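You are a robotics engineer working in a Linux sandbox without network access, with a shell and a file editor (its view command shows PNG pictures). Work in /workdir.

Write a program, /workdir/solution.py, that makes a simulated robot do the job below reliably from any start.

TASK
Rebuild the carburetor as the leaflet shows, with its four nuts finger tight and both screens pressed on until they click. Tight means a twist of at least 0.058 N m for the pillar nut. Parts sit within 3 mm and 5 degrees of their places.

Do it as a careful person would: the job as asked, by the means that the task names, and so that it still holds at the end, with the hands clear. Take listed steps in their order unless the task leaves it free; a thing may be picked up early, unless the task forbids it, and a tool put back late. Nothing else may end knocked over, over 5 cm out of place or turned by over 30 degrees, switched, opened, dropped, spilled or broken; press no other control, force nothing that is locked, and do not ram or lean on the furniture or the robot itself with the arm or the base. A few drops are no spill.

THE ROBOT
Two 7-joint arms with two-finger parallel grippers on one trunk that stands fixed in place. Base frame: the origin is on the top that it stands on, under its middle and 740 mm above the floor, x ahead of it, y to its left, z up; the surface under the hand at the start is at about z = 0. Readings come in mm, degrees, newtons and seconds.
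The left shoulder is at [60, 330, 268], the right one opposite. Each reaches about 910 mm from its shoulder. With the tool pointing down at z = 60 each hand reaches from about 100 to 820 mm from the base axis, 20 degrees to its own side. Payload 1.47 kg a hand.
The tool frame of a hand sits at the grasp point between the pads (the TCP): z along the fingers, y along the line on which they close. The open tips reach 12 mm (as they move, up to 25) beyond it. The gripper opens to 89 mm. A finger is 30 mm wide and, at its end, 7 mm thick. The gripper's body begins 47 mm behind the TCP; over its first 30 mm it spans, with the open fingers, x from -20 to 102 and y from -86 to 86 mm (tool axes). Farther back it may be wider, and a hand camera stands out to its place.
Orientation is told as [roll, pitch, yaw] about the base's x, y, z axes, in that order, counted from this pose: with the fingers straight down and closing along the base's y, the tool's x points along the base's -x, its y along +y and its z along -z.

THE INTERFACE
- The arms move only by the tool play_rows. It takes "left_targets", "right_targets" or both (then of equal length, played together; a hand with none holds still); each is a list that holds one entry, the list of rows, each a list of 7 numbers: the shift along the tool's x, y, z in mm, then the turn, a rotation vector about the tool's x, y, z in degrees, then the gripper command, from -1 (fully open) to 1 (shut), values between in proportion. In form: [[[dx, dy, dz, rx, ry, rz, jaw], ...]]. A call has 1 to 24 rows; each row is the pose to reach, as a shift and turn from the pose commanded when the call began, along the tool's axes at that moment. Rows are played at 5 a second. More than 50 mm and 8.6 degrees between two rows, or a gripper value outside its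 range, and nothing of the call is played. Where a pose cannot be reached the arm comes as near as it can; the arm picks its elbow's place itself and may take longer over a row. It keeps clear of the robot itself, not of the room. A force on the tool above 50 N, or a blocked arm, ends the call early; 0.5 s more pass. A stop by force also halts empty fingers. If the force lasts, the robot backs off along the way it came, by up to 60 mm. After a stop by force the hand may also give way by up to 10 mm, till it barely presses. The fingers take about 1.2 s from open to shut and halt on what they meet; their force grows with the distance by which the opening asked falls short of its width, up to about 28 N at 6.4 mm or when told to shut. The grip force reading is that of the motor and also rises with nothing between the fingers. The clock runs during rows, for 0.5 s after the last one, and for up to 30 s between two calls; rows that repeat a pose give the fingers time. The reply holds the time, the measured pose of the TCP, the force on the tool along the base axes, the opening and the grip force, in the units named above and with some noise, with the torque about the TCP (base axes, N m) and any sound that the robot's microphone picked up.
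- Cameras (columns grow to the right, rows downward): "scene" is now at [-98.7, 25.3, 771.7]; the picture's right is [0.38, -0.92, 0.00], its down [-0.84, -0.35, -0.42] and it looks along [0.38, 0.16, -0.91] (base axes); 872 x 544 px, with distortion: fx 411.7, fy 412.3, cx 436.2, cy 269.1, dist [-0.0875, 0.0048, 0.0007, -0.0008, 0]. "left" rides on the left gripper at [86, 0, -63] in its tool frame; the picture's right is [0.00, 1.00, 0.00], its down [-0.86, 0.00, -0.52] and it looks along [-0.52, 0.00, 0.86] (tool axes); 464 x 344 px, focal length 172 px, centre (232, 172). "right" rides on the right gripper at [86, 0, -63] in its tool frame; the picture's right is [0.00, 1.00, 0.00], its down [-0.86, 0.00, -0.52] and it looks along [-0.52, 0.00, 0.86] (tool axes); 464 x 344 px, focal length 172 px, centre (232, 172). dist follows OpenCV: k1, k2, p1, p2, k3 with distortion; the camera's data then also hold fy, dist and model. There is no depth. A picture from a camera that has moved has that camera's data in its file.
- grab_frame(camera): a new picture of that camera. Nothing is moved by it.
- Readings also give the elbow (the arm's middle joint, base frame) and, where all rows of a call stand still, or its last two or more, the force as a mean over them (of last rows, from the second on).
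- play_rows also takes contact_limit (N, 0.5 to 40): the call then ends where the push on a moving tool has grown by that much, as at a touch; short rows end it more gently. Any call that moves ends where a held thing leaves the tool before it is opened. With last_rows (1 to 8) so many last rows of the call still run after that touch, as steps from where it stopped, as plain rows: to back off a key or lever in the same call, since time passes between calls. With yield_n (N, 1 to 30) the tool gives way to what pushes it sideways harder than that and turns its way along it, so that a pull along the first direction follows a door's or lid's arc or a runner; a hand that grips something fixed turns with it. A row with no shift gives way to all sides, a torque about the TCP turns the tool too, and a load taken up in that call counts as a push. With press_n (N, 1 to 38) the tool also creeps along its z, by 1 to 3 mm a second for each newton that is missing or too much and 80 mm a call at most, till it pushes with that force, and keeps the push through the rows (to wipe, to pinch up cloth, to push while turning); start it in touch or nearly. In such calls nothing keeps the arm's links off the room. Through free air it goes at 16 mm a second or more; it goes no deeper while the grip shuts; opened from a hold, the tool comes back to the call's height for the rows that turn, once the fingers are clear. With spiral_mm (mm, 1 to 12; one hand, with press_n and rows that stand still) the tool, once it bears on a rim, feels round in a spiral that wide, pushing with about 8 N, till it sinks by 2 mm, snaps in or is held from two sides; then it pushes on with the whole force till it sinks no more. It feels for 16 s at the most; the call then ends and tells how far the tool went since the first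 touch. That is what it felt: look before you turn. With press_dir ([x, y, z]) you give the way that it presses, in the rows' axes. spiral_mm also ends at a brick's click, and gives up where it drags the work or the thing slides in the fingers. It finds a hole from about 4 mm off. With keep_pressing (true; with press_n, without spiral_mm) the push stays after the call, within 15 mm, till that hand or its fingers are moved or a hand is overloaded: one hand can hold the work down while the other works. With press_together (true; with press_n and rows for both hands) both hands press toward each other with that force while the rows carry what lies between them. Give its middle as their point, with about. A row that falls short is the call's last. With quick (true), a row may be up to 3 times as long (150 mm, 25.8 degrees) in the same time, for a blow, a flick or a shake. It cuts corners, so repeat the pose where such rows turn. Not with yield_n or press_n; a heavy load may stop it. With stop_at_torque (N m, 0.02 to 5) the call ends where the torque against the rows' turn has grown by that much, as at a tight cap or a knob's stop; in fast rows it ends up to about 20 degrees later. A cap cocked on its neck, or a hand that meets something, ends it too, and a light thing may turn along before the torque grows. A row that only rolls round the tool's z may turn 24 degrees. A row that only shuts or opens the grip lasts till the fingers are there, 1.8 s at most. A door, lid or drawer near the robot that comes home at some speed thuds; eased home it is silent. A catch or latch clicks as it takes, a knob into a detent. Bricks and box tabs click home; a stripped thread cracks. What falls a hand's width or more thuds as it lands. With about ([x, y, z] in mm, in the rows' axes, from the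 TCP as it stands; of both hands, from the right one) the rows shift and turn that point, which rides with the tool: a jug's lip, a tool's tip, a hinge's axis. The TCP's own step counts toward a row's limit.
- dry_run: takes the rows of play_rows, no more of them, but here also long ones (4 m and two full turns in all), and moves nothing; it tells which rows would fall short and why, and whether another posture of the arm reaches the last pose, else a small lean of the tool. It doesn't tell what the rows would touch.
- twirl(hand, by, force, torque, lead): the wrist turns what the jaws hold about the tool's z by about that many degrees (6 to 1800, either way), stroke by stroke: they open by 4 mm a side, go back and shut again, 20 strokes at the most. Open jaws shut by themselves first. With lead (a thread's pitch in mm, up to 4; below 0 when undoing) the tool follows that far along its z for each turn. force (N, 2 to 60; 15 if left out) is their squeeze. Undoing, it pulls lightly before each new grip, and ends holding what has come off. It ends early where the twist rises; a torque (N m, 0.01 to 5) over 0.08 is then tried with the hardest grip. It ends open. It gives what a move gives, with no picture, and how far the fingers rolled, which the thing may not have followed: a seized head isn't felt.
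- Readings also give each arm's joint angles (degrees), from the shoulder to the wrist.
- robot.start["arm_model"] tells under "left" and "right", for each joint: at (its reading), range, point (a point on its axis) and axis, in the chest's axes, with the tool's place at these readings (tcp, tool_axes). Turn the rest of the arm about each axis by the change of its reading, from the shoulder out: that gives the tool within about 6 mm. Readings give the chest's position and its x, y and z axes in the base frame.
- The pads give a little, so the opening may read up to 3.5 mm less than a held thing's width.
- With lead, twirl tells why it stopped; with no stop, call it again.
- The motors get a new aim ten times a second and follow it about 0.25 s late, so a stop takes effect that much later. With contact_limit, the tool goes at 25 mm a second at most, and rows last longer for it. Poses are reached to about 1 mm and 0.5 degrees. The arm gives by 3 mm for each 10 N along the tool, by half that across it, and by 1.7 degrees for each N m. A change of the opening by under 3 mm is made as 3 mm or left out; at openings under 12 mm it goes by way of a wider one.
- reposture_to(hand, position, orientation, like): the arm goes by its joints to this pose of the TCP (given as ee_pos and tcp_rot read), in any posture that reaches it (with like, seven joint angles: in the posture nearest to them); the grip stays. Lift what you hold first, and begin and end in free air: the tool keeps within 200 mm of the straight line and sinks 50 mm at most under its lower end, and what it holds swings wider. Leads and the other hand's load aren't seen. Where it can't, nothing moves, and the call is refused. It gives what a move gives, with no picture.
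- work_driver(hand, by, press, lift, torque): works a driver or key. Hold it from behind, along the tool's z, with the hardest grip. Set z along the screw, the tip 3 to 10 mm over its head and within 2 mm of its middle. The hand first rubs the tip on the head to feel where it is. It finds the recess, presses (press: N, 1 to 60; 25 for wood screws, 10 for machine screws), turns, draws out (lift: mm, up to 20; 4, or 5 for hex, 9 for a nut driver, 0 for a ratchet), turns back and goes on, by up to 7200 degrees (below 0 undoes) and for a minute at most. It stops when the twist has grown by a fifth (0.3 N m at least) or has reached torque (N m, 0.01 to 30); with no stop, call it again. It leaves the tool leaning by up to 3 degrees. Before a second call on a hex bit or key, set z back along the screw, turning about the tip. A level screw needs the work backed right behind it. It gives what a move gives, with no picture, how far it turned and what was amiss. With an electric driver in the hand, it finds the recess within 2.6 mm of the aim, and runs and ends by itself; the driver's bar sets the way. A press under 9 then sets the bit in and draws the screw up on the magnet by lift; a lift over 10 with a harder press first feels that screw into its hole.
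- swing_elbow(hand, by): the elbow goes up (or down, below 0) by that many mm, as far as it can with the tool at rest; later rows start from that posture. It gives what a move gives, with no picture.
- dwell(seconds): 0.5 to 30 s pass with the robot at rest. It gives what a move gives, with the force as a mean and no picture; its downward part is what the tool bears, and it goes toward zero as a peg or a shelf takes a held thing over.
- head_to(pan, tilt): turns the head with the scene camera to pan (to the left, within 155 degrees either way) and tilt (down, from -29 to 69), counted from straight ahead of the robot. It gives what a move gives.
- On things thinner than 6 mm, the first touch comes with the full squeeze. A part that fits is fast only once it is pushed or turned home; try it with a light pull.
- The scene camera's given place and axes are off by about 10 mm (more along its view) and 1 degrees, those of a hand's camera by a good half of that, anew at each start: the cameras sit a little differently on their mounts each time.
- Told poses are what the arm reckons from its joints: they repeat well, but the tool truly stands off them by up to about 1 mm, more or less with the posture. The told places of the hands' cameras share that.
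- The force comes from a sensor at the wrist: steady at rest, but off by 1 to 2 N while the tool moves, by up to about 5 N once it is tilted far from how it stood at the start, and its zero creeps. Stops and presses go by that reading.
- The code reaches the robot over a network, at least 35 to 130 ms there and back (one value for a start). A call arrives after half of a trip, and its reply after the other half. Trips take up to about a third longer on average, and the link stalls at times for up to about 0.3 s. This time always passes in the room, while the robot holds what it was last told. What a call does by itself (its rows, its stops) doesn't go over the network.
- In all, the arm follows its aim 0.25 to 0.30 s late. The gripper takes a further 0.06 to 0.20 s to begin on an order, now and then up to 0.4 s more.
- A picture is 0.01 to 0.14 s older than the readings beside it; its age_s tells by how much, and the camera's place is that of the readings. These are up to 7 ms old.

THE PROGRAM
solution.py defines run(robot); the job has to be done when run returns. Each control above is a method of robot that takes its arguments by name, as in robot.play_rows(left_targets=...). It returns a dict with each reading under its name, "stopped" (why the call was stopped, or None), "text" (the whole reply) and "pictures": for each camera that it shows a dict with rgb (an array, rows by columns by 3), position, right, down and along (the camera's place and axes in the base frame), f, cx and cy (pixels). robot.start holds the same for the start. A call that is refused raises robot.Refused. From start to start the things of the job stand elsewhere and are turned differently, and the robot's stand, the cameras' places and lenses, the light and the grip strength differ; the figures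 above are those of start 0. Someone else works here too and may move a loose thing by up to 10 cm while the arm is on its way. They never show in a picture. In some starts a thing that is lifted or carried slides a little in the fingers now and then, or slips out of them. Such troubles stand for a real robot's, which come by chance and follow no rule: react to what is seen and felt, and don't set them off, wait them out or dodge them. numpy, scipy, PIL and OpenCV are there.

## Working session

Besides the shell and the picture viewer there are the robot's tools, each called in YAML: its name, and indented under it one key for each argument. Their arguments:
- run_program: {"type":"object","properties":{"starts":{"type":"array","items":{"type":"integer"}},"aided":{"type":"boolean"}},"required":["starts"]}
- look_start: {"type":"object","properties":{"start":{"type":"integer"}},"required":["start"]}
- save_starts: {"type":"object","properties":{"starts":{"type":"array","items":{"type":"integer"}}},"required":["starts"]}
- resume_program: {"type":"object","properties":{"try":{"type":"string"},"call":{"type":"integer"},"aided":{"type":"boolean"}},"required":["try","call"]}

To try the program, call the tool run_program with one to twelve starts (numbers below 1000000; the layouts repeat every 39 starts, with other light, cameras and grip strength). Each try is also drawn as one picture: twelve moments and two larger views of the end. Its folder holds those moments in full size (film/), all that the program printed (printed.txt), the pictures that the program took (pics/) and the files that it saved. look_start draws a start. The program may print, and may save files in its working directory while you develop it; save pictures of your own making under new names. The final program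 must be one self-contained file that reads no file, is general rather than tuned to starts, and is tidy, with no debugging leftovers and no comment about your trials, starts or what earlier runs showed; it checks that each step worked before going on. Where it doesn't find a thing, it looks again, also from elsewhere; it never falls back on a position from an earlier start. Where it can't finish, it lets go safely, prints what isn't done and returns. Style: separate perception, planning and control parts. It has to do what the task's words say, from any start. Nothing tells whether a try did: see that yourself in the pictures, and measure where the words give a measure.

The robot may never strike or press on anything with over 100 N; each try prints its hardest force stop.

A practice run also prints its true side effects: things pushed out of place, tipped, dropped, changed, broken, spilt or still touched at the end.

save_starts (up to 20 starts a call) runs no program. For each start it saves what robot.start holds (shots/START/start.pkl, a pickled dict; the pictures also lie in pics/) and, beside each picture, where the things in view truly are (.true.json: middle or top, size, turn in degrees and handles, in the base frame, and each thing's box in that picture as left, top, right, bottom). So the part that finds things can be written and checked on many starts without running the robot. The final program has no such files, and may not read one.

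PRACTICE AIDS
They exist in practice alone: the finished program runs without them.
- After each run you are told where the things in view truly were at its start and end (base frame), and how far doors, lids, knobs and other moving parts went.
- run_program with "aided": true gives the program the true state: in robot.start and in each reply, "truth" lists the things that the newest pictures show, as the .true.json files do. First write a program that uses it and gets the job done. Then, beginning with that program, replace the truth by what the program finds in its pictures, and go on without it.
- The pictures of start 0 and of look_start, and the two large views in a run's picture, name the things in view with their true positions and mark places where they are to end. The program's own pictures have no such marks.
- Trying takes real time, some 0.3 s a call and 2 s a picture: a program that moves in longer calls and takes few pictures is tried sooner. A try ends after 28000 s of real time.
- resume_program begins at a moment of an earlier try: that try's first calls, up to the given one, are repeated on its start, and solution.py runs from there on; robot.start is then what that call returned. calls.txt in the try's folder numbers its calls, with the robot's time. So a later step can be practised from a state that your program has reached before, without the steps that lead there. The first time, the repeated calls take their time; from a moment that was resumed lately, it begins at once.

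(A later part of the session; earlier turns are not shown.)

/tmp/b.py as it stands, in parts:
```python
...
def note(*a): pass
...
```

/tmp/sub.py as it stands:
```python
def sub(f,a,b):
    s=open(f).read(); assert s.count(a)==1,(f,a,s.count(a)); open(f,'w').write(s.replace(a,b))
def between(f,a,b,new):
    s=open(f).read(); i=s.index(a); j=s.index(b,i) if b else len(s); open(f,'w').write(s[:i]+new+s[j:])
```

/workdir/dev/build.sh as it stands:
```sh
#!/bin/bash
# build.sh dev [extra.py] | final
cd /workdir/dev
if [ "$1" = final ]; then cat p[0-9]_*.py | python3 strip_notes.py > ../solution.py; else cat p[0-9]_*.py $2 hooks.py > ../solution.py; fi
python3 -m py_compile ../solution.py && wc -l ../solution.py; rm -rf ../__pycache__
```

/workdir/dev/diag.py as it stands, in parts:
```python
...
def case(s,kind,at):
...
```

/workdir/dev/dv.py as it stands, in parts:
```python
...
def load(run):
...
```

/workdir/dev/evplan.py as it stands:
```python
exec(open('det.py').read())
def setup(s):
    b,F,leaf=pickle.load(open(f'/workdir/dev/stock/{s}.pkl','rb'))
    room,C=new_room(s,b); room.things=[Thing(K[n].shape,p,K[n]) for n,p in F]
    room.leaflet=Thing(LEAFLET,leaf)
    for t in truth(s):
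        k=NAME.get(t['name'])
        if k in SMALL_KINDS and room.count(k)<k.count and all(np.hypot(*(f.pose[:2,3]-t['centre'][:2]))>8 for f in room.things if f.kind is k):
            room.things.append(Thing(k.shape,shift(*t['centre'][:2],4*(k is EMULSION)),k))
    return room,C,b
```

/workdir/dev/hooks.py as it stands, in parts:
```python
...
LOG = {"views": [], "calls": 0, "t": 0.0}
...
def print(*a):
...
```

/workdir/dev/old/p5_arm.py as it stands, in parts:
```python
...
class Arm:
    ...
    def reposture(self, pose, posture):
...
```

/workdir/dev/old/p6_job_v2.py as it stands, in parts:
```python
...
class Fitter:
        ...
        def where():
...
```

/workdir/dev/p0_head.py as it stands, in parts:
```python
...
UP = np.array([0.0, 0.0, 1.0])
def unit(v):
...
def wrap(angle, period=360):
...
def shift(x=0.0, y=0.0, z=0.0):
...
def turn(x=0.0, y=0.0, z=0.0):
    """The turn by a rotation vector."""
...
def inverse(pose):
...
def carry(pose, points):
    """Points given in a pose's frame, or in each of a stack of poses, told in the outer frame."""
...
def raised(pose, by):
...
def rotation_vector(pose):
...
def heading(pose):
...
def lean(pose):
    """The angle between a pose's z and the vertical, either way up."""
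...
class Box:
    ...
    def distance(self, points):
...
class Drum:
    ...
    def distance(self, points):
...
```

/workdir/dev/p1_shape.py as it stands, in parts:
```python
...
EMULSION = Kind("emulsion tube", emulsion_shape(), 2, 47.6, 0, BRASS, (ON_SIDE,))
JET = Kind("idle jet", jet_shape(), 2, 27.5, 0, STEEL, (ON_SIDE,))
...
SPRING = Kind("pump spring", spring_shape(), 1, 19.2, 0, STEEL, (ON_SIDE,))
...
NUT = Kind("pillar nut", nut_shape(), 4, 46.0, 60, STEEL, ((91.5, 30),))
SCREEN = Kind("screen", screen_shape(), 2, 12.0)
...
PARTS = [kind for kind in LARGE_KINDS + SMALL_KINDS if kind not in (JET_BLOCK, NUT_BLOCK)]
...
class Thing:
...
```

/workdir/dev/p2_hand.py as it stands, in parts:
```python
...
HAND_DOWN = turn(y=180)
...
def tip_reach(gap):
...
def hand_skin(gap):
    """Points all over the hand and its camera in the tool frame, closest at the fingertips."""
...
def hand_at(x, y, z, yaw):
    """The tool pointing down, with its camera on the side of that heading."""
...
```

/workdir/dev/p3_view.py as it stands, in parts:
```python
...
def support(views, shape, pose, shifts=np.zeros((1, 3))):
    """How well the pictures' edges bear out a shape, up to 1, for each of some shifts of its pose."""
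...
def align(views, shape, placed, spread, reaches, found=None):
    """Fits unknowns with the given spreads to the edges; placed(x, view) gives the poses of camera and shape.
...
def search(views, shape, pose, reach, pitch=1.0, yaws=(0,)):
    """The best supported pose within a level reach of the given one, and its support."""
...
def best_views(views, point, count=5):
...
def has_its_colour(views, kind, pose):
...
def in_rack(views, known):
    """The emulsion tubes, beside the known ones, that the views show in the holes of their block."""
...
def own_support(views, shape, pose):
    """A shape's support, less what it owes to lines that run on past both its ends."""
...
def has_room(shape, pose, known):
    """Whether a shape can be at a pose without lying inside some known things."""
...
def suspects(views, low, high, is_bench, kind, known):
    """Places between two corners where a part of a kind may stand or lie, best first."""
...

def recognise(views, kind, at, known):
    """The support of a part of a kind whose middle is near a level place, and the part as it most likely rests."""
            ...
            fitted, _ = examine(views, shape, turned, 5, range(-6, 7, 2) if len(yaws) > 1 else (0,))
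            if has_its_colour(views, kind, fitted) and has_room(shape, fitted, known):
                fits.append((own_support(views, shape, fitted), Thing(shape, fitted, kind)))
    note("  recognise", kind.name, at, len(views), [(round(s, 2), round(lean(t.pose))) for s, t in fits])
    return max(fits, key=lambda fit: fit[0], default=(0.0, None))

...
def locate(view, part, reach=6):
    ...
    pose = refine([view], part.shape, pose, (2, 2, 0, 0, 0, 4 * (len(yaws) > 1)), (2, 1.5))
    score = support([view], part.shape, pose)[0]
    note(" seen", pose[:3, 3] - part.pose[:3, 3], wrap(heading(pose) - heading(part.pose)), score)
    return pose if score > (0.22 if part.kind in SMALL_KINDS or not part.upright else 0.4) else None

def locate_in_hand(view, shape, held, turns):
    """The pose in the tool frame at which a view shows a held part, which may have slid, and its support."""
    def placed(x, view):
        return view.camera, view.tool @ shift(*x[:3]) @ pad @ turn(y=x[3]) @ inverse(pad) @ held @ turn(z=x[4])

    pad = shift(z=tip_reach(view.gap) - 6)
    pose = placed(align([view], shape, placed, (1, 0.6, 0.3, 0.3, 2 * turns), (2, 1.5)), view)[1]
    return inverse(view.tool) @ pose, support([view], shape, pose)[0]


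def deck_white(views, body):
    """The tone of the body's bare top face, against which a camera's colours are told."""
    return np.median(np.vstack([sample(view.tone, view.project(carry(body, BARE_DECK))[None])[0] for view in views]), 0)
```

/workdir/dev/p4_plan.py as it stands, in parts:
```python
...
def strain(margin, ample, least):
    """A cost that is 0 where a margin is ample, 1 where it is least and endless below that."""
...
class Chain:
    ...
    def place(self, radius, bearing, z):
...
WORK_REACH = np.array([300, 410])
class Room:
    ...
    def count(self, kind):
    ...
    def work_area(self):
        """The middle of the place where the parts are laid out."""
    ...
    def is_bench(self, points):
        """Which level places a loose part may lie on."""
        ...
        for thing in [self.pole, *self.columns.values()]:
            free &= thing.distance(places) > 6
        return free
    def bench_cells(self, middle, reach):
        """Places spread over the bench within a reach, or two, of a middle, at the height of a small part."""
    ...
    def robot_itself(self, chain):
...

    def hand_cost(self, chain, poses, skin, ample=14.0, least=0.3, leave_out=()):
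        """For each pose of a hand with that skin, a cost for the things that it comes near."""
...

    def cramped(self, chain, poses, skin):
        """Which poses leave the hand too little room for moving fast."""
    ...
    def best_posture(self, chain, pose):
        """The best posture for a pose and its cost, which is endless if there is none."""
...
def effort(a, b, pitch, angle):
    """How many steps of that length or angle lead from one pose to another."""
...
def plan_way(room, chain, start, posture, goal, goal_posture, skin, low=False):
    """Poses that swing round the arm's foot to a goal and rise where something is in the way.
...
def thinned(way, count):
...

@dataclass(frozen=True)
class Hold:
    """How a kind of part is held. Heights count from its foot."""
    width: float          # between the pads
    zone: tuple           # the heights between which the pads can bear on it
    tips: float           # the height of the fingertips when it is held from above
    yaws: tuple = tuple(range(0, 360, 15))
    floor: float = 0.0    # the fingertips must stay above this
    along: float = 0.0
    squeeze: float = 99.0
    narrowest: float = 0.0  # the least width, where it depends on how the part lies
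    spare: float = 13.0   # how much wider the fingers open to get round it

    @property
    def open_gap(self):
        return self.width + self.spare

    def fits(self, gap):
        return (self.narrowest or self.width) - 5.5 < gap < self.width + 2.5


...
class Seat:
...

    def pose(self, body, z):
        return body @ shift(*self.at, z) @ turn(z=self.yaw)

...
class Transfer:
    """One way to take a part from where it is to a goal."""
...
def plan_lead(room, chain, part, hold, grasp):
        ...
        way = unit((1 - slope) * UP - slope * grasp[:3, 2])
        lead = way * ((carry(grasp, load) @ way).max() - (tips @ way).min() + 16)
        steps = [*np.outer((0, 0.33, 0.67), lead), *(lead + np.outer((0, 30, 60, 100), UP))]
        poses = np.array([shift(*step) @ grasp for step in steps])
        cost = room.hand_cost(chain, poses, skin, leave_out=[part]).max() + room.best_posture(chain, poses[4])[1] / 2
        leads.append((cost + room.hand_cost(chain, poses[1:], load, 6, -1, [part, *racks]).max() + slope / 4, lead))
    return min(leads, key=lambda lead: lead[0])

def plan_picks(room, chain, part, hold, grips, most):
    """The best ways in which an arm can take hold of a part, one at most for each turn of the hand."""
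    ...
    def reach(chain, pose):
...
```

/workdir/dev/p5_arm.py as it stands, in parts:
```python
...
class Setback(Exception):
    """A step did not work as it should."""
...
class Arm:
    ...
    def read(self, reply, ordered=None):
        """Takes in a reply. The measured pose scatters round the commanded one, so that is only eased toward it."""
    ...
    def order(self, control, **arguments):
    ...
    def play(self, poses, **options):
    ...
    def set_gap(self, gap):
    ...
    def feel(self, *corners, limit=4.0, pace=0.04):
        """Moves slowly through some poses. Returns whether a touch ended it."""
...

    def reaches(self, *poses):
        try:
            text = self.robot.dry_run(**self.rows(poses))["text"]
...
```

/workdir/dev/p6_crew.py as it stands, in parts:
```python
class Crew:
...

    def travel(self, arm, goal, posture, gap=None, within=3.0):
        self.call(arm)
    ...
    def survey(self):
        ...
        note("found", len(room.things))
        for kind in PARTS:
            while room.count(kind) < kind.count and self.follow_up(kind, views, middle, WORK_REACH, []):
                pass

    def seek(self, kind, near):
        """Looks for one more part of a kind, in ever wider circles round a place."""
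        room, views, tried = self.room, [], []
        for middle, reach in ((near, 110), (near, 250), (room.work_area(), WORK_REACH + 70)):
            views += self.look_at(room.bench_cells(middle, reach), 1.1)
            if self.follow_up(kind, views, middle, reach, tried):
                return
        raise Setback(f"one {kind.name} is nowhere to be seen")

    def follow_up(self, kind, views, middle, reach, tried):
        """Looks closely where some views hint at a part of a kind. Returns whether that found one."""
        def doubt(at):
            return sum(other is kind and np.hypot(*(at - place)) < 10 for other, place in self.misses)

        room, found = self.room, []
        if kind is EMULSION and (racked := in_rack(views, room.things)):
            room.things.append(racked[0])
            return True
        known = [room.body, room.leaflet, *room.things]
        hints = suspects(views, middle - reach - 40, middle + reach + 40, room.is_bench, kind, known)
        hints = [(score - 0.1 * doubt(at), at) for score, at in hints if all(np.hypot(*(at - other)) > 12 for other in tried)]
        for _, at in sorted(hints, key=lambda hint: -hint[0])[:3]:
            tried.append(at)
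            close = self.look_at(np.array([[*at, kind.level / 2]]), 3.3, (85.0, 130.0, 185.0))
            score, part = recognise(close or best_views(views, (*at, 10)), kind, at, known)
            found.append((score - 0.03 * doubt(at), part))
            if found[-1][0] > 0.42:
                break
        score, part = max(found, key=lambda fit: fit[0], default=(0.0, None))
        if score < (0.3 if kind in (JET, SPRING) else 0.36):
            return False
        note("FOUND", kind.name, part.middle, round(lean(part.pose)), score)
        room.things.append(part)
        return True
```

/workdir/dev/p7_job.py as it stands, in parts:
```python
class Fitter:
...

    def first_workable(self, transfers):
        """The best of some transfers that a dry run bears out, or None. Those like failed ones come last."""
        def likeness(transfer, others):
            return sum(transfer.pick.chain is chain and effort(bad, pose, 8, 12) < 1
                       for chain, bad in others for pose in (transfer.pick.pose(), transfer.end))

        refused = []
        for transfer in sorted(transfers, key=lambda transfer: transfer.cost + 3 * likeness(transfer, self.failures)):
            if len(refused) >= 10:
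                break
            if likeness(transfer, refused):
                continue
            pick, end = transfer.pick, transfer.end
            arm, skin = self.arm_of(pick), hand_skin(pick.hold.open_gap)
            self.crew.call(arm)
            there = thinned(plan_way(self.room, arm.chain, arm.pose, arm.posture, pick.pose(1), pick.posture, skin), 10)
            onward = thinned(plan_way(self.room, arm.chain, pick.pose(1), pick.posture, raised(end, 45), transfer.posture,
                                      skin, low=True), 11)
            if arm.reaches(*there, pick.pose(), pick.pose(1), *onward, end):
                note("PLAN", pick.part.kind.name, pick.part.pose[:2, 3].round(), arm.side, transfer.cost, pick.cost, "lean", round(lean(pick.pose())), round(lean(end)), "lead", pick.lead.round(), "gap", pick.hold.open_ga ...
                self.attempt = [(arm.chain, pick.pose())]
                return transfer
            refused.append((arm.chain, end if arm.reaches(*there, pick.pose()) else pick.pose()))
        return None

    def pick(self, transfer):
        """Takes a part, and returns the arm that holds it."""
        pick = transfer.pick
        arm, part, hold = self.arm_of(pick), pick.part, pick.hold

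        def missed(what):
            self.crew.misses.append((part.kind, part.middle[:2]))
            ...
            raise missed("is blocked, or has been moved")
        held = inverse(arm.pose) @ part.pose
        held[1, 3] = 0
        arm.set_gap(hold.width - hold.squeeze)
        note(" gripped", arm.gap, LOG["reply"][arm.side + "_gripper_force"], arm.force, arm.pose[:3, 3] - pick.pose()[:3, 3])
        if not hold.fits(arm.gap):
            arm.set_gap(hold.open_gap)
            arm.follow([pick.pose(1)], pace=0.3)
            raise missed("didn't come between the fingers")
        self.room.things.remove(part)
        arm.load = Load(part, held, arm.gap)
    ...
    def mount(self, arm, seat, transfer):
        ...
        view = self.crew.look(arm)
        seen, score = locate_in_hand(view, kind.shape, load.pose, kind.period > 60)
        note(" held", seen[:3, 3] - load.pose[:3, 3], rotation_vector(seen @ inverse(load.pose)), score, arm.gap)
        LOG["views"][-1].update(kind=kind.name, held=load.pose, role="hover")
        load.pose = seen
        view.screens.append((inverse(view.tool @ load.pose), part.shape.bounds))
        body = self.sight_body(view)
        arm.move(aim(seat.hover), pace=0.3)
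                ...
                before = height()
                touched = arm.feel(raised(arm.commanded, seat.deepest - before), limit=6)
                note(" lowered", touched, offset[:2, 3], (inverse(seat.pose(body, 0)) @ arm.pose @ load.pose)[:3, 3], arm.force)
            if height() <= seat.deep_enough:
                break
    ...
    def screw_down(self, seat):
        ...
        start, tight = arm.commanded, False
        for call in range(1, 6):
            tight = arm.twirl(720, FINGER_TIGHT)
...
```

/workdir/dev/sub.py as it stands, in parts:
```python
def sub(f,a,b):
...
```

```bash
cd /workdir/dev; cat > /tmp/a.py <<'EOF'
exec(open('sub.py').read())
# 3 slide
between('p3_view.py','def locate_in_hand(','def deck_white(','''def locate_in_hand(view, shape, held, turns):
    """The pose in the tool frame at which a view shows a held part, which may have slid down."""
    def fit(start):
        def placed(x, view):
            return view.camera, view.tool @ shift(*x[:3]) @ start @ turn(z=x[3])

        pose = placed(align([view], shape, placed, (1, 0.6, 0.3, 2 * turns), (2, 1.5)), view)[1]
        return support([view], shape, pose)[0], inverse(view.tool) @ pose

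    drops = -np.outer(np.arange(0, 10.1, 0.5), UP)
    drop = drops[support([view], shape, view.tool @ held, drops).argmax()]
    (score, pose), (slid_score, slid) = fit(held), fit(inverse(view.tool) @ shift(*drop) @ view.tool @ held)
    note("  in hand", score, drop[2], slid_score)
    return slid if slid_score > score + 0.17 else pose


''')
sub('p7_job.py','''        seen, score = locate_in_hand(view, kind.shape, load.pose, kind.period > 60)
        note(" held", seen[:3, 3] - load.pose[:3, 3], rotation_vector(seen @ inverse(load.pose)), score, arm.gap)
        LOG["views"][-1].update(kind=kind.name, held=load.pose, role="hover")
        load.pose = seen
''','''        LOG["views"][-1].update(kind=kind.name, held=load.pose, role="hover")
        load.pose = locate_in_hand(view, kind.shape, load.pose, kind.period > 60)
        note(" held", load.pose[:3, 3] - LOG["views"][-1]["held"][:3, 3], arm.gap)
''')
# 4 gentle entry
sub('p7_job.py','''                touched = arm.feel(raised(arm.commanded, seat.deepest - before), limit=6)
                note(" lowered", touched, offset[:2, 3], (inverse(seat.pose(body, 0)) @ arm.pose @ load.pose)[:3, 3], arm.force)
''','''                if before > seat.past_rim + 1.5:
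                    arm.feel(raised(arm.commanded, seat.past_rim - before), limit=3, pace=0.016)
                else:
                    arm.feel(raised(arm.commanded, seat.deepest - before), limit=6)
                note(" lowered", bool(LOG["reply"]["stopped"]), offset[:2, 3], (inverse(seat.pose(body, 0)) @ arm.pose @ load.pose)[:3, 3], arm.force)
''')
sub('p4_plan.py','''    def pose(self, body, z):
''','''    @property
    def past_rim(self):
        """The height down to which the hand goes very gently, since a touch on the rim may cock the part."""
        return max(self.enters - 4, self.deep_enough + 1)

    def pose(self, body, z):
''')
# 5 repeat closing
sub('p7_job.py','''        held = inverse(arm.pose) @ part.pose
        held[1, 3] = 0
        arm.set_gap(hold.width - hold.squeeze)
''','''        arm.set_gap(hold.width - hold.squeeze)
        if arm.gap > hold.width + 1:
            note(" closing again", arm.gap)
            arm.play([raised(arm.commanded, 0.7)] * 4)
        held = inverse(arm.pose) @ part.pose
        held[1, 3] = 0
''')
sub('p3_view.py','''    score = support([view], part.shape, pose)[0]
    note(" seen",''','''    pose = raised(pose, max(-pose[2, 3], 0) * part.upright)
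    score = support([view], part.shape, pose)[0]
    note(" seen",''')
# 6 twirl
sub('p7_job.py',"for call in range(1, 6):","for call in range(1, 13):")
# 8 unwind
sub('p5_arm.py','''    def reaches(self, *poses):
''','''    def reposture(self, posture):
        """Changes to another posture, with the hand ending where it is."""
        angles = Rotation.from_matrix((self.pose @ HAND_DOWN)[:3, :3]).as_euler("xyz", degrees=True)
        self.read(self.order(self.robot.reposture_to, hand=self.side, position=self.pose[:3, 3].tolist(),
                             orientation=angles.tolist(), like=posture.tolist()))

    def reaches(self, *poses):
''')
sub('p6_crew.py','''    def travel(self, arm,''','''    def unwind(self, arm):
        """Brings back an arm whose shoulder has wound itself up. Returns whether it had."""
        if abs(arm.posture[2]) < 75:
            return False
        self.park(arm)
        posture = self.room.best_posture(arm.chain, arm.pose)[0]
        note("UNWIND", arm.side, arm.posture, posture)
        if posture is not None:
            arm.reposture(posture)
        return True

    def travel(self, arm,''')
between('p7_job.py','    def first_workable(','    def pick(','''    def first_workable(self, transfers):
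        """The best of some transfers that a dry run bears out, or None. Those like failed ones come last."""
        def likeness(transfer, others):
            return sum(transfer.pick.chain is chain and effort(bad, pose, 8, 12) < 1
                       for chain, bad in others for pose in (transfer.pick.pose(), transfer.end))

        refused = []
        for transfer in sorted(transfers, key=lambda transfer: transfer.cost + 3 * likeness(transfer, self.failures)):
            if len(refused) < 10 and not likeness(transfer, refused):
                pick, arm = transfer.pick, self.arm_of(transfer.pick)
                self.crew.call(arm)
                snag = self.rehearse(arm, transfer)
                if snag is not None and self.crew.unwind(arm):
                    snag = self.rehearse(arm, transfer)
                if snag is None:
                    note("PLAN", pick.part.kind.name, pick.part.pose[:2, 3].round(), arm.side, transfer.cost, pick.cost, "lean", round(lean(pick.pose())), round(lean(transfer.end)), "lead", pick.lead.round(), "gap", pick.hold.open_gap, "to", transfer.goal[:3, 3].round(), arm.posture.round())
                    self.attempt = [(arm.chain, pick.pose())]
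                    return transfer
                refused.append((arm.chain, snag))
        return None

    def rehearse(self, arm, transfer):
        """The pose of a transfer that a dry run doesn't get to, or None if all is in reach."""
        pick, end, skin = transfer.pick, transfer.end, hand_skin(transfer.pick.hold.open_gap)
        there = plan_way(self.room, arm.chain, arm.pose, arm.posture, pick.pose(1), pick.posture, skin)
        onward = plan_way(self.room, arm.chain, pick.pose(1), pick.posture, raised(end, 45), transfer.posture, skin, low=True)
        if arm.reaches(*thinned(there, 10), pick.pose(), pick.pose(1), *thinned(onward, 11), end):
            return None
        return end if arm.reaches(*thinned(there, 10), pick.pose()) else pick.pose()

''')
EOF
python3 - < /tmp/a.py; grep -h "recognise\|FOUND\|suspects" ../runs/022_*/notes.txt | cut -c1-200
```

```text
[61 108s]   suspects pump spring [(np.float64(0.37), array([ 126., -155.])), (np.float64(0.29), array([385., 482.])), (np.float64(0.27), array([ 425., -279.])), (np.float64(0.23), array([63.,  7.]))]
[67 149s]   recognise pump spring [ 126.1  -155.16] 2 [(np.float64(0.6), 0), (np.float64(0.34), 90), (np.float64(0.33), 90)]
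[67 149s] FOUND pump spring [ 127.26 -154.62    9.81] 0 0.6
[108 229s]   suspects choke tube [(np.float64(0.88), array([153.,  -5.]))]
[117 249s]   recognise choke tube [152.88  -5.17] 3 [(np.float64(0.75), 0), (np.float64(0.47), 90), (np.float64(0.45), 90)]
[117 249s] FOUND choke tube [151.85  -5.6   12.53] 0 0.75
[608 1724s]   suspects screen [(np.float64(0.81), array([ 321., -185.])), (np.float64(0.2), array([ 307., -188.]))]
[612 1730s]   recognise screen [ 320.65 -184.73] 2 [(np.float64(0.73), 0)]
[612 1730s] FOUND screen [ 320.07 -184.5    10.08] 0 0.7
[65 109s]   suspects idle jet [(np.float64(0.36), array([ 560., -353.])), (np.float64(0.33), array([ 574., -241.])), (np.float64(0.3), array([ 556., -321.])), (np.float64(0.27), array([ 571., -317.]))
[70 144s]   recognise idle jet [ 560.21 -352.92] 2 []
[74 151s]   recognise idle jet [ 574.27 -240.7 ] 2 [(np.float64(0.56), 0), (np.float64(0.22), 90), (np.float64(0.19), 90)]
[74 151s] FOUND idle jet [ 574.64 -240.6    13.79] 0 0.56
[389 853s]   suspects pillar nut [(np.float64(0.5), array([310., 333.])), (np.float64(0.37), array([419., 281.])), (np.float64(0.36), array([470., 313.])), (np.float64(0.35), array([412., 249.])), (np
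[393 859s]   recognise pillar nut [309.59 333.08] 2 [(np.float64(0.74), 0), (np.float64(0.13), 89), (np.float64(0.11), 88)]
[393 859s] FOUND pillar nut [309.65 333.17  24.77] 0 0.74
[306 513s]   suspects trumpet [(np.float64(0.84), array([271., 737.])), (np.float64(0.46), array([451., 600.])), (np.float64(0.24), array([281., 726.])), (np.float64(0.24), array([435., 840.]))]
[310 523s]   recognise trumpet [270.8  736.98] 2 [(np.float64(0.86), 0), (np.float64(0.23), 90), (np.float64(0.1), 90), (np.float64(0.19), 0), (np.float64(0.19), 0)]
[310 523s] FOUND trumpet [271.01 736.54  18.14] 0 0.86
[62 109s]   suspects pillar nut [(np.float64(0.55), array([ 475., -343.])), (np.float64(0.44), array([126., 347.])), (np.float64(0.43), array([414., 259.])), (np.float64(0.34), array([229., 110.])), (
[66 139s]   recognise pillar nut [ 474.92 -343.38] 2 [(np.float64(0.1), 0), (np.float64(0.37), 88), (np.float64(0.37), 88)]
[66 139s]   recognise pillar nut [125.9  347.44] 5 [(np.float64(0.1), 0), (np.float64(0.46), 88), (np.float64(0.46), 88)]
[66 139s] FOUND pillar nut [126.33 341.59   6.65] 88 0.46
[450 1389s]   suspects pillar nut [(np.float64(0.46), array([127., 347.])), (np.float64(0.44), array([127., 312.])), (np.float64(0.44), array([121., 298.])), (np.float64(0.34), array([206., 401.])), (
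[450 1389s]   recognise pillar nut [126.56 312.06] 5 [(np.float64(-0.06), 0), (np.float64(0.43), 88), (np.float64(0.42), 88)]
[450 1389s] FOUND pillar nut [127.63 318.91   6.65] 88 0.43
[464 1419s]   suspects pillar nut [(np.float64(0.46), array([121., 297.])), (np.float64(0.46), array([127., 348.])), (np.float64(0.42), array([ 94., 271.])), (np.float64(0.41), array([128., 316.])), (
[464 1419s]   recognise pillar nut [121.04 296.64] 5 [(np.float64(0.02), 0), (np.float64(0.46), 88), (np.float64(0.44), 88)]
[464 1419s] FOUND pillar nut [121.14 296.79   6.91] 88 0.46
[473 1434s]   suspects pillar nut [(np.float64(0.49), array([121., 297.])), (np.float64(0.49), array([129., 342.])), (np.float64(0.47), array([128., 317.])), (np.float64(0.46), array([206., 387.])), (
[480 1451s]   recognise pillar nut [205.5  386.95] 3 [(np.float64(0.13), 0), (np.float64(0.36), 88), (np.float64(0.33), 88)]
[483 1460s]   recognise pillar nut [ 90.14 268.32] 1 [(np.float64(-0.05), 0), (np.float64(0.46), 88), (np.float64(0.41), 88)]
[483 1460s] FOUND pillar nut [ 84.87 266.08   6.86] 88 0.46
[493 1479s]   suspects pillar nut [(np.float64(0.49), array([121., 298.])), (np.float64(0.46), array([230., 111.])), (np.float64(0.42), array([127., 340.])), (np.float64(0.41), array([ 83., 266.])), (
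[499 1498s]   recognise pillar nut [229.9  111.28] 2 [(np.float64(0.68), 0), (np.float64(0.2), 88), (np.float64(0.19), 88)]
[499 1498s] FOUND pillar nut [229.03 109.7   23.84] 0 0.68
[592 1863s]   suspects screen [(np.float64(0.8), array([ 251., -226.]))]
[598 1878s]   recognise screen [ 251.11 -225.51] 2 [(np.float64(0.8), 0)]
[598 1878s] FOUND screen [ 251.35 -225.77   10.48] 0 0.77
[510 1977s]   suspects screen [(np.float64(0.79), array([172., 315.]))]
[526 2002s]   recognise screen [172.43 315.41] 8 [(np.float64(0.8), 0)]
[526 2002s] FOUND screen [172.37 315.23   9.59] 0 0.77
[539 2030s]   suspects screen [(np.float64(0.81), array([172., 315.]))]
[555 2055s]   recognise screen [172.4  315.35] 8 [(np.float64(0.81), 0)]
[555 2055s] FOUND screen [172.36 315.35   9.81] 0 0.75
[568 2085s]   suspects screen [(np.float64(0.8), array([173., 315.]))]
[584 2109s]   recognise screen [172.5  315.33] 8 [(np.float64(0.81), 0)]
[584 2109s] FOUND screen [172.41 315.35   9.61] 0 0.72
[597 2138s]   suspects screen [(np.float64(0.81), array([172., 315.]))]
[613 2162s]   recognise screen [172.44 315.35] 8 [(np.float64(0.8), 0)]
[613 2162s] FOUND screen [172.41 315.37   9.8 ] 0 0.68
[626 2192s]   suspects screen [(np.float64(0.8), array([172., 315.]))]
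[642 2216s]   recognise screen [172.41 315.38] 8 [(np.float64(0.81), 0)]
[642 2216s] FOUND screen [172.46 315.37   9.86] 0 0.66
[655 2245s]   suspects screen [(np.float64(0.8), array([172., 315.])), (np.float64(0.35), array([180., 306.]))]
[667 2263s]   recognise screen [179.93 306.  ] 6 [(np.float64(0.82), 0)]
[667 2263s] FOUND screen [172.51 315.24  10.1 ] 0 0.82
[680 2291s]   suspects screen [(np.float64(0.8), array([172., 315.])), (np.float64(0.36), array([180., 306.]))]
[692 2309s]   recognise screen [180.13 305.9 ] 6 [(np.float64(0.79), 0)]
[692 2309s] FOUND screen [172.44 315.27  10.  ] 0 0.79
[242 434s]   suspects float [(np.float64(0.92), array([554., -81.]))]
[246 442s]   recognise float [554.46 -81.19] 2 [(np.float64(0.91), 0), (np.float64(0.48), 90), (np.float64(0.23), 90), (np.float64(0.37), 0), (np.float64(0.37), 0)]
[246 442s] FOUND float [554.33 -81.77  17.31] 0 0.91
[65 111s]   suspects pillar nut [(np.float64(0.67), array([168., 361.])), (np.float64(0.5), array([ 575., -199.])), (np.float64(0.49), array([181., 363.])), (np.float64(0.38), array([ 128., -324.])), 
[79 157s]   recognise pillar nut [168.25 361.22] 6 [(np.float64(0.09), 0), (np.float64(0.65), 88), (np.float64(0.64), 89)]
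[79 157s] FOUND pillar nut [170.29 361.01   7.52] 88 0.65
[141 274s]   suspects booster venturi [(np.float64(0.76), array([ 320., -298.])), (np.float64(0.22), array([ 464., -307.])), (np.float64(0.22), array([ 394., -310.]))]
[145 285s]   recognise booster venturi [ 320.26 -297.96] 2 [(np.float64(0.84), 0), (np.float64(0.34), 90), (np.float64(0.29), 90), (np.float64(0.29), 90), (np.float64(0.23), 90), (np.float64(0.28), 90
[145 285s] FOUND booster venturi [ 320.31 -298.07   11.53] 0 0.84
[336 619s]   suspects cover [(np.float64(0.92), array([288., 256.])), (np.float64(0.39), array([284., 346.])), (np.float64(0.28), array([221., 222.]))]
[341 630s]   recognise cover [287.51 255.56] 2 [(np.float64(0.95), 0)]
[341 630s] FOUND cover [287.51 255.36  16.67] 0 0.95
[470 1162s]   suspects pillar nut [(np.float64(0.59), array([351., 343.])), (np.float64(0.43), array([418., 292.])), (np.float64(0.41), array([419., 318.])), (np.float64(0.41), array([418., 331.])), (
[474 1170s]   recognise pillar nut [350.58 342.59] 2 [(np.float64(0.61), 0), (np.float64(0.16), 88), (np.float64(0.13), 88)]
[474 1170s] FOUND pillar nut [350.43 342.15  24.82] 0 0.61
[513 1385s]   suspects pillar nut [(np.float64(0.6), array([169., 360.])), (np.float64(0.44), array([124., 311.])), (np.float64(0.41), array([204., 444.])), (np.float64(0.36), array([126., 339.])), (n
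[525 1404s]   recognise pillar nut [168.64 360.06] 6 [(np.float64(0.09), 0), (np.float64(0.68), 88), (np.float64(0.64), 88)]
[525 1404s] FOUND pillar nut [170.54 359.72   4.77] 88 0.65
```

```bash
cd /workdir/dev; cat > /tmp/a.py <<'EOF'
exec(open('sub.py').read())
sub('p4_plan.py',"free &= thing.distance(places) > 6","free &= thing.distance(places) > 11")
between('p6_crew.py','''        for kind in PARTS:
            while room.count''',None,'''        for kind in PARTS:
            for _ in range(kind.count - room.count(kind)):
                self.accept(self.follow_up(kind, views, middle, WORK_REACH, []))

    def seek(self, kind, near):
        """Looks for one more part of a kind, in ever wider circles round a place."""
        room, views, sightings = self.room, [], []
        for middle, reach in ((near, 110), (near, 250), (room.work_area(), WORK_REACH + 70)):
            views += self.look_at(room.bench_cells(middle, reach), 1.1)
            if any(sighting.sure for sighting in self.follow_up(kind, views, middle, reach, sightings)):
                break
        if not self.accept(sightings):
            raise Setback(f"one {kind.name} is nowhere to be seen")

    def follow_up(self, kind, views, middle, reach, sightings):
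        """Looks closely where some views hint at a part of a kind, and adds what shows there to the sightings."""
        def doubt(at):
            return sum(other is kind and np.hypot(*(at - place)) < 10 for other, place in self.misses)

        room = self.room
        if kind is EMULSION and (racked := in_rack(views, room.things)):
            sightings.append(Sighting(racked[0].middle[:2], 1.0, racked[0]))
            return sightings
        known = [room.body, room.leaflet, *room.things]
        hints = suspects(views, middle - reach - 40, middle + reach + 40, room.is_bench, kind, known)
        hints = [(score - 0.1 * doubt(at), at) for score, at in hints if all(np.hypot(*(at - old.at)) > 12 for old in sightings)]
        for _, at in sorted(hints, key=lambda hint: -hint[0])[:3]:
            close = self.look_at(np.array([[*at, kind.level / 2]]), 3.3, (85.0, 130.0, 185.0))
            score, part = recognise(close or best_views(views, (*at, 10)), kind, at, known, room.is_bench)
            sightings.append(Sighting(at, score - 0.03 * doubt(at), part))
            if sightings[-1].sure:
                break
        return sightings

    def accept(self, sightings):
        """Takes the best of some sightings for true, if it is likely at all. Returns whether it was."""
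        best = max(sightings, key=lambda sighting: sighting.score, default=None)
        if best and best.likely:
            note("FOUND", best.part.kind.name, best.part.middle, round(lean(best.part.pose)), best.score)
            self.room.things.append(best.part)
        return bool(best and best.likely)


''')
sub('p3_view.py','''def recognise(views, kind, at, known):''','''@dataclass
class Sighting:
    """What a close look at a level place showed."""
    at: np.ndarray
    score: float
    part: Thing

    @property
    def likely(self):
        return self.score > 0.3 and (self.score > 0.36 or self.part.kind in (JET, SPRING))

    @property
    def sure(self):
        """A nut takes more support, since any pair of straight edges looks like one that lies."""
        return self.score > 0.42 and (self.score > 0.52 or self.part.kind is not NUT)


def recognise(views, kind, at, known, is_bench):''')
sub('p3_view.py','''            if has_its_colour(views, kind, fitted) and has_room(shape, fitted, known):
                fits.append((own_support(views, shape, fitted), Thing(shape, fitted, kind)))
''','''            part = Thing(shape, fitted, kind)
            if is_bench(part.middle) and has_its_colour(views, kind, fitted) and has_room(shape, fitted, known):
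                fits.append((own_support(views, shape, fitted), part))
''')
EOF
python3 - < /tmp/a.py; ./build.sh dev; cat /tmp/cover5.txt
```

```text
2326 ../solution.py
18 trumpet [210. 325.] 90 rel [-94.   0.] d [ 60. 262.  16. 283.] STUCK 0 0
```

```bash
cd /workdir/dev; cat > /tmp/a.py <<'EOF'
exec(open('sub.py').read())
between('p4_plan.py','    def hand_cost(self','    def cramped(self','''    def nearness(self, poses, skin, margins, ample, least):
        """For each pose of something with that skin, a cost for coming near the margins round some things."""
        points = carry(poses, skin)
        cost = np.where(points[..., 2].min(1) < max(least, 0.6), np.inf, 0.0)
        for thing, margin in margins.items():
            near = (thing.distance(poses[:, :3, 3]) < 165 + ample + margin) & (cost < np.inf)
            if near.any():
                local = carry(inverse(thing.pose), points[near])
                near_points = np.linalg.norm(local, axis=-1) < thing.shape.span + ample + margin
                room = np.full(near_points.shape, np.inf)
                for solid in thing.shape.solids:
                    room[near_points] = solid.distance(local[near_points])
                    cost[near] += 3 * strain(room.min(1) - margin, ample, least)
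        return cost

    def obstacles(self, chain, leave_out=()):
        things = [*self.robot_itself(chain), self.body, self.bench, self.leaflet, *self.things]
        return {thing: 0 for thing in things if thing not in leave_out}

    def hand_cost(self, chain, poses, skin, ample=14.0, least=0.3, leave_out=()):
        """The nearness of a hand to all things. The robot won't take it close to itself."""
        shunned = {thing: 21 if thing in self.columns.values() else 8 for thing in self.robot_itself(chain)}
        return self.nearness(poses, skin, {**self.obstacles(chain, leave_out), **shunned}, ample, least)

''')
sub('p4_plan.py','''        lead = way * ((carry(grasp, load) @ way).max() - (tips @ way).min() + 16)
''','''        lead = way * (max((carry(grasp, load) @ way).max() - (tips @ way).min(), 0) + 16)
''')
sub('p4_plan.py','''        leads.append((cost + room.hand_cost(chain, poses[1:], load, 6, -1, [part, *racks]).max() + slope / 4, lead))
''','''        cost += room.nearness(poses[1:], load, room.obstacles(chain, [part, *racks]), 6, -1).max()
        leads.append((cost + slope / 4, lead))
''')
s=open('p4_plan.py').read().rstrip('\n')+'''


PUSH = Hold(20, (0, 0), 2.0, spare=0)


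def pushing_grips(part, bearing):
    """Poses of the tool, in a part's frame, from which the fingertips can push or draw it toward a bearing."""
    way, skin, grips = turn(z=bearing)[:3, 0], hand_skin(PUSH.width), []
    bulk = carry(part.pose, part.shape.core) - part.middle * [1, 1, 0]
    for aside in (0, 15, -15, 180, 165, 195):
        for slant in range(-70, 71, 7):
            pose = hand_at(0, 0, 0, bearing + aside) @ turn(y=slant) @ shift(z=-tip_reach(PUSH.width))
            pose = raised(pose, PUSH.tips - carry(pose, skin)[:, 2].min())
            low = carry(pose, skin)[carry(pose, skin)[:, 2] < bulk[:, 2].max() + 4]
            front = low[(low @ way - 0.02 * low[:, 2]).argmax()]
            if front[2] < PUSH.tips + part.shape.bounds.half[:2].min():
                pose = shift(*(part.middle + way * ((bulk @ way).min() - front @ way - 8))[:2]) @ pose
                grips.append((inverse(part.pose) @ pose, abs(wrap(aside, 180)) / 15 + abs(slant) / 70))
    return np.array([grip for grip, _ in grips]), np.array([cost for _, cost in grips])


def plan_pushes(room, chains, part):
    """The ways to push a part that the hand can't get round to where there is more room."""
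    def openness(step):
        walls = [room.body, room.leaflet, room.pole, *room.columns.values()]
        return np.sort([wall.distance(part.middle + step) for wall in walls])[:2] @ (1.3, 1)

    skin, found = hand_skin(PUSH.width), []
    for bearing in range(0, 360, 10):
        steps = np.outer((10, 20, 30, 40, 50, 65, 80), turn(z=bearing)[:3, 0])
        if openness(steps[2]) < openness(0) - 5:
            continue
        grips, costs = pushing_grips(part, bearing)
        goals = np.array([shift(*step) @ part.pose for step in steps])
        for chain, extra in chains.items():
            slides = room.nearness(goals, part.shape.core + UP, room.obstacles(chain, [part]), 8, 0)
            tight = [room.hand_cost(chain, goal @ grips, skin[::5], leave_out=[part]) for goal in goals]
            gains = np.array([openness(step - 8 * unit(step)) - openness(0) for step in steps])
            worth = np.maximum.accumulate(np.array(tight) / 3 + slides[:, None]) + costs - gains[:, None] / 3
            options = [(grips[k][None], worth[:, k].min(keepdims=True)) for k in np.argsort(worth[2:].min(0))[:8]]
            for pick in plan_picks(room, chain, part, PUSH, options, 2):
                ends = room.hand_cost(chain, goals @ pick.grip, skin, leave_out=[part]) / 3 + slides
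                k = (np.maximum.accumulate(ends) - gains / 3).argmin()
                posture, cost = room.best_posture(chain, goals[k] @ pick.grip)
                if k >= 2 and gains[k] > 2 and cost + ends[k] < np.inf:
                    found.append(Transfer(extra + pick.cost + cost + ends[k] - gains[k] / 3, pick, goals[k], posture))
    return found


'''
open('p4_plan.py','w').write(s)
EOF
python3 - < /tmp/a.py; cat /tmp/cover5.txt
cat > /tmp/b.py <<'EOF'
exec(open('diag.py').read())
def note(*a): pass
room,C,b,part=case(16,SCREEN,(172,315))
t=time.time(); P=plan_pushes(room,{c:0 for c in C.values()},part); print(time.time()-t,len(P),part.pose[:3,3],b[:3,3],heading(b))
for p in sorted(P,key=lambda p:p.cost)[:12]: print(round(p.cost,1),round(p.pick.cost,1),p.pick.chain.shoulder[1],(p.goal[:3,3]-part.pose[:3,3]).round(),round(lean(p.end)),p.end[:3,2].round(2),p.pick.lead.round())
EOF
python3 - < /tmp/b.py
```

```text
18 trumpet [210. 325.] 90 rel [-94.   0.] d [ 60. 262.  16. 283.] STUCK 0 0
4 pump spring [ 127. -288.] -3 rel [-177. -313.] d [  6. 237. 251. 404.] STUCK 0 0
13 pillar nut [142. 319.] -72 rel [-162.  294.] d [  7. 269. 226. 399.] aside13 11.5 56
9.891725540161133 8 [172.49 315.43  -0.69] [305.11 325.39 118.  ] 0.014323658749081064
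-1.1 0.2 330.1 [  0. -50.   0.] 70 [-0.24 -0.91 -0.34] [ 4. 15.  5.]
0.5 0.0 330.1 [ 0. 65.  0.] 63 [-0.23  0.86 -0.45] [ 0.  0. 33.]
0.5 1.4 330.1 [11. 64.  0.] 63 [-0.08  0.89 -0.45] [ 0.  0. 33.]
1.0 1.5 330.1 [  0. -40.   0.] 56 [-0.21 -0.8  -0.56] [ 3. 13.  9.]
1.4 0.3 330.1 [ 0. 50.  0.] 35 [-0.15  0.55 -0.82] [ 0.  0. 33.]
2.2 1.9 330.1 [ -5. -30.   0.] 63 [-0.15 -0.88 -0.45] [ 2. 14.  7.]
2.7 2.5 330.1 [ -5. -30.   0.] 56 [-0.14 -0.82 -0.56] [ 2. 13.  9.]
4.9 4.1 330.1 [  5. -30.   0.] 63 [-0.08 -0.89 -0.45] [ 1.  8. 14.]
```

```bash
cd /workdir/dev; cat > x1.py <<'EOF'


def run(robot):
    crew = Crew(robot)
    room = crew.room
    for arm in crew.arms:
        crew.call(arm)
        crew.park(arm)
        for gap in (25,):
            arm.set_gap(gap)
            skin = hand_skin(gap)
            for other in crew.arms:
                column = room.columns[other.chain]
                for bearing in (-40, 0, 40):
                    for flip, slant, z in ((0, 30, 3), (0, 55, 3), (180, -45, 3), (0, 45, 25), (0, 45, 60)):
                        def at(r):
                            pose = hand_at(*other.chain.place(r, bearing, 0), bearing + flip) @ turn(y=slant) @ shift(z=-tip_reach(gap))
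                            if pose[:2, 2] @ turn(z=bearing)[:2, 0] > 0:
                                pose = hand_at(*other.chain.place(r, bearing, 0), bearing + flip) @ turn(y=-slant) @ shift(z=-tip_reach(gap))
                            return raised(pose, z - carry(pose, skin)[:, 2].min())
                        posture, cost = room.best_posture(arm.chain, at(90))
                        if cost == np.inf:
                            continue
                        rs = [130, 110, 100, 95, 90, 86, 82, 78, 74, 70, 66, 62]
                        way = thinned(plan_way(room, arm.chain, arm.pose, arm.posture, raised(at(130), 60), posture, skin), 10)
                        way = way + [way[-1]] * (10 - len(way))
                        try:
                            text = robot.dry_run(**arm.rows(way + [at(r) for r in rs]))["text"]
                        except robot.Refused as e:
                            text = str(e)
                        import re
                        m = re.search(r"short: row ([0-9, ]+)", text)
                        rows = [int(x) for x in m.group(1).replace(",", " ").split()] if m else []
                        bad = [k - 11 for k in rows if k > 10]
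                        k = bad[0] - 1 if bad else len(rs) - 1
                        P = carry(at(rs[k]), skin)
                        R = np.hypot(*(P[:, :2] - other.chain.shoulder[:2]).T)
                        note(arm.side, other.side, bearing, flip, slant, z, "ok r", rs[k] if k >= 0 else None, "least radius", R.min().round(), "at z", P[R.argmin(), 2].round(), "model", column.distance(P).min().round(), text[text.find("("):][:70] if rows else "")
EOF
./build.sh dev x1.py
```

```text
2421 ../solution.py
```

run_program:
  starts: [0]

```text
start 0: the program ran to its end; ended at 36 s after 48 calls; force stops 0; side effects: none; picture: runs/024_start0/film.png
truly, at the start (base frame, mm): choke tube middle [87.0, 16.0, 13.0], turned 43.0 degrees; choke tube middle [426.0, 14.0, 13.0], turned 94.0 degrees; booster venturi middle [97.0, -218.0, 12.0], turned -141.0 degrees; booster venturi middle [138.0, 116.0, 12.0], turned -144.0 degrees; emulsion tube middle [391.0, -120.0, 28.0], turned -79.0 degrees; emulsion tube middle [400.0, -165.0, 28.0], turned -70.0 degrees; idle jet middle [348.0, -47.0, 14.0], turned 28.0 degrees; idle jet middle [283.0, -221.0, 14.0], turned -119.0 degrees; fuel float middle [168.0, -233.0, 17.0], turned 99.0 degrees; pump spring middle [127.0, -155.0, 10.0], turned -80.0 degrees; pump plunger middle [132.0, -102.0, 18.0], turned 76.0 degrees; carburetor cover middle [267.0, 281.0, 17.0], turned 10.0 degrees; air trumpet middle [240.0, 405.0, 18.0], turned -90.0 degrees; air trumpet middle [434.0, 477.0, 18.0], turned -162.0 degrees; pillar nut middle [173.0, 478.0, 25.0], turned -115.0 degrees; pillar nut middle [391.0, 195.0, 25.0], turned -154.0 degrees
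truly, at the end (base frame, mm): choke tube middle [87.0, 16.0, 13.0], turned 43.0 degrees; choke tube middle [426.0, 14.0, 13.0], turned 94.0 degrees; booster venturi middle [97.0, -218.0, 12.0], turned -141.0 degrees; booster venturi middle [138.0, 116.0, 12.0], turned -144.0 degrees; emulsion tube middle [391.0, -120.0, 28.0], turned -79.0 degrees; emulsion tube middle [400.0, -165.0, 28.0], turned -70.0 degrees; idle jet middle [348.0, -47.0, 14.0], turned 28.0 degrees; idle jet middle [283.0, -221.0, 14.0], turned -119.0 degrees; fuel float middle [168.0, -233.0, 17.0], turned 99.0 degrees; pump spring middle [127.0, -155.0, 10.0], turned -80.0 degrees; pump plunger middle [132.0, -102.0, 18.0], turned 76.0 degrees; carburetor cover middle [267.0, 281.0, 17.0], turned 10.0 degrees; air trumpet middle [240.0, 405.0, 18.0], turned -90.0 degrees; air trumpet middle [434.0, 477.0, 18.0], turned -162.0 degrees; pillar nut middle [173.0, 478.0, 25.0], turned -115.0 degrees; pillar nut middle [391.0, 195.0, 25.0], turned -154.0 degrees
```

```bash
cd /workdir/runs; cut -c1-170 024_start0/notes.txt; cat /tmp/cover5.txt
```

```text
[5 17s] left left -40 0 30 3 ok r 86 least radius 73.0 at z 18.0 model 10.0 (row 17: the arm would meet the robot's body; short by 3.0 mm and 0.0 
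[6 17s] left left -40 0 55 3 ok r 90 least radius 82.0 at z 61.0 model 28.0 (row 16: the arm would meet the robot's body; short by 4.0 mm and 0.0 
[7 17s] left left -40 180 -45 3 ok r 82 least radius 57.0 at z 140.0 model 3.0 (row 18: the arm would meet the robot's body; short by 5.0 mm and 0.0 
[8 17s] left left -40 0 45 25 ok r 90 least radius 80.0 at z 60.0 model 26.0 (row 16: the arm would meet the robot's body; short by 6.0 mm and 0.0 
[9 17s] left left -40 0 45 60 ok r 86 least radius 76.0 at z 95.0 model 22.0 (row 17: the arm would meet the robot's body; short by 5.0 mm and 0.0 
[10 17s] left left 0 0 30 3 ok r 86 least radius 73.0 at z 18.0 model 10.0 (row 17: the arm would meet the robot's body; short by 6.0 mm and 0.0 
[11 17s] left left 0 0 55 3 ok r 90 least radius 82.0 at z 61.0 model 28.0 (row 16: the arm would meet the robot's body; short by 7.0 mm and 0.0 
[12 17s] left left 0 180 -45 3 ok r 86 least radius 61.0 at z 140.0 model 7.0 (row 17: the arm would meet the robot's body; short by 4.0 mm and 0.0 
[13 17s] left left 0 0 45 25 ok r 95 least radius 85.0 at z 60.0 model 31.0 (row 15: the arm would meet the robot's body; short by 4.0 mm and 0.0 
[14 17s] left left 0 0 45 60 ok r 86 least radius 76.0 at z 95.0 model 22.0 (row 17: the arm would meet the robot's body; short by 7.0 mm and 0.0 
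[15 17s] left left 40 0 30 3 ok r 86 least radius 73.0 at z 18.0 model 10.0 (row 17: the arm would meet the robot's body; short by 3.0 mm and 0.0 
[16 17s] left left 40 0 55 3 ok r 90 least radius 82.0 at z 61.0 model 28.0 (row 16: the arm would meet the robot's body; short by 3.0 mm and 0.0 
[17 17s] left left 40 180 -45 3 ok r 82 least radius 57.0 at z 140.0 model 3.0 (row 18: the arm would meet the robot's body; short by 5.0 mm and 0.0 
[18 17s] left left 40 0 45 25 ok r 90 least radius 80.0 at z 60.0 model 26.0 (row 16: the arm would meet the robot's body; short by 6.0 mm and 0.0 
[19 17s] left left 40 0 45 60 ok r 86 least radius 76.0 at z 95.0 model 22.0 (row 17: the arm would meet the robot's body; short by 4.0 mm and 0.0 
[20 17s] left right 0 0 30 3 ok r 86 least radius 73.0 at z 18.0 model 10.0 (row 17: the arm would meet the robot's body; short by 6.0 mm and 0.0 
[21 17s] left right 0 0 45 25 ok r None least radius 52.0 at z 60.0 model -2.0 (row 10: the arm is stretched; short by 89.0 mm and 2.0 degrees; no cl
[22 17s] left right 0 0 45 60 ok r None least radius 52.0 at z 95.0 model -2.0 (row 10: the arm is stretched; short by 154.0 mm and 5.0 degrees; no c
[23 17s] left right 40 0 30 3 ok r 82 least radius 69.0 at z 18.0 model 6.0 (row 18: the arm would meet the robot's body; short by 7.0 mm and 0.0 
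[24 17s] left right 40 0 55 3 ok r 90 least radius 82.0 at z 61.0 model 28.0 (row 16: the arm would meet the robot's body; short by 4.0 mm and 0.0 
[25 17s] left right 40 180 -45 3 ok r 82 least radius 57.0 at z 140.0 model 3.0 (row 18: the arm would meet the robot's body; short by 4.0 mm and 0.0 
[26 17s] left right 40 0 45 25 ok r 90 least radius 80.0 at z 60.0 model 26.0 (row 16: the arm would meet the robot's body; short by 6.0 mm and 0.0 
[27 17s] left right 40 0 45 60 ok r 86 least radius 76.0 at z 95.0 model 22.0 (row 17: the arm would meet the robot's body; short by 6.0 mm and 0.0 
[31 28s] right left -40 0 30 3 ok r 86 least radius 73.0 at z 18.0 model 10.0 (row 17: the arm would meet the robot's body; short by 4.0 mm and 0.0 
[32 28s] right left -40 0 55 3 ok r 90 least radius 82.0 at z 61.0 model 28.0 (row 16: the arm would meet the robot's body; short by 4.0 mm and 0.0 
[33 28s] right left -40 180 -45 3 ok r 82 least radius 57.0 at z 140.0 model 3.0 (row 18: the arm would meet the robot's body; short by 5.0 mm and 0.0 
[34 28s] right left -40 0 45 25 ok r 90 least radius 80.0 at z 60.0 model 26.0 (row 16: the arm would meet the robot's body; short by 7.0 mm and 0.0 
[35 28s] right left -40 0 45 60 ok r 86 least radius 76.0 at z 95.0 model 22.0 (row 17: the arm would meet the robot's body; short by 5.0 mm and 0.0 
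[36 28s] right left 0 0 30 3 ok r 90 least radius 77.0 at z 18.0 model 14.0 (row 16: the arm would meet the robot's body; short by 3.0 mm and 0.0 
[37 28s] right left 0 0 45 25 ok r None least radius 52.0 at z 60.0 model -2.0 (row 10: the arm is stretched; short by 86.0 mm and 2.0 degrees; no cl
[38 28s] right left 0 0 45 60 ok r None least radius 52.0 at z 95.0 model -2.0 (row 10: the arm is stretched; short by 165.0 mm and 5.0 degrees; no c
[39 28s] right right 0 0 30 3 ok r 86 least radius 73.0 at z 18.0 model 10.0 (row 17: the arm would meet the robot's body; short by 6.0 mm and 0.0 
[40 28s] right right 0 0 55 3 ok r 90 least radius 82.0 at z 61.0 model 28.0 (row 16: the arm would meet the robot's body; short by 7.0 mm and 0.0 
[41 28s] right right 0 180 -45 3 ok r 86 least radius 61.0 at z 140.0 model 7.0 (row 17: the arm would meet the robot's body; short by 4.0 mm and 0.0 
[42 28s] right right 0 0 45 25 ok r 95 least radius 85.0 at z 60.0 model 31.0 (row 15: the arm would meet the robot's body; short by 4.0 mm and 0.0 
[43 28s] right right 0 0 45 60 ok r 86 least radius 76.0 at z 95.0 model 22.0 (row 17: the arm would meet the robot's body; short by 7.0 mm and 0.0 
[44 28s] right right 40 0 30 3 ok r 86 least radius 73.0 at z 18.0 model 10.0 (row 17: the arm would meet the robot's body; short by 3.0 mm and 0.0 
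[45 28s] right right 40 0 55 3 ok r 90 least radius 82.0 at z 61.0 model 28.0 (row 16: the arm would meet the robot's body; short by 4.0 mm and 0.0 
[46 28s] right right 40 180 -45 3 ok r 82 least radius 57.0 at z 140.0 model 3.0 (row 18: the arm would meet the robot's body; short by 6.0 mm and 0.0 
[47 28s] right right 40 0 45 25 ok r 90 least radius 80.0 at z 60.0 model 26.0 (row 16: the arm would meet the robot's body; short by 6.0 mm and 0.0 
[48 28s] right right 40 0 45 60 ok r 86 least radius 76.0 at z 95.0 model 22.0 (row 17: the arm would meet the robot's body; short by 4.0 mm and 0.0 
[48 28s] real 115.05 cpu 15.77 wall 09:26:41
18 trumpet [210. 325.] 90 rel [-94.   0.] d [ 60. 262.  16. 283.] STUCK 0 0
4 pump spring [ 127. -288.] -3 rel [-177. -313.] d [  6. 237. 251. 404.] STUCK 0 0
13 pillar nut [142. 319.] -72 rel [-162.  294.] d [  7. 269. 226. 399.] aside13 11.5 56
10 float [144. 284.] 30 rel [-162.  259.] d [  4. 214. 191. 359.] STUCK 0 0
10 float [ 97. 247.] 9 rel [-209.  221.] d [  9. 168. 176. 403.] aside13 10.6 56
6 choke tube [170. 313.] 44 rel [-85.  38.] d [ 27. 268.  14. 282.] STUCK 0 0
6 pillar nut [144. 279.] 50 rel [-111.    4.] d [ 24. 235.  48. 316.] aside7 9.0 49
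```

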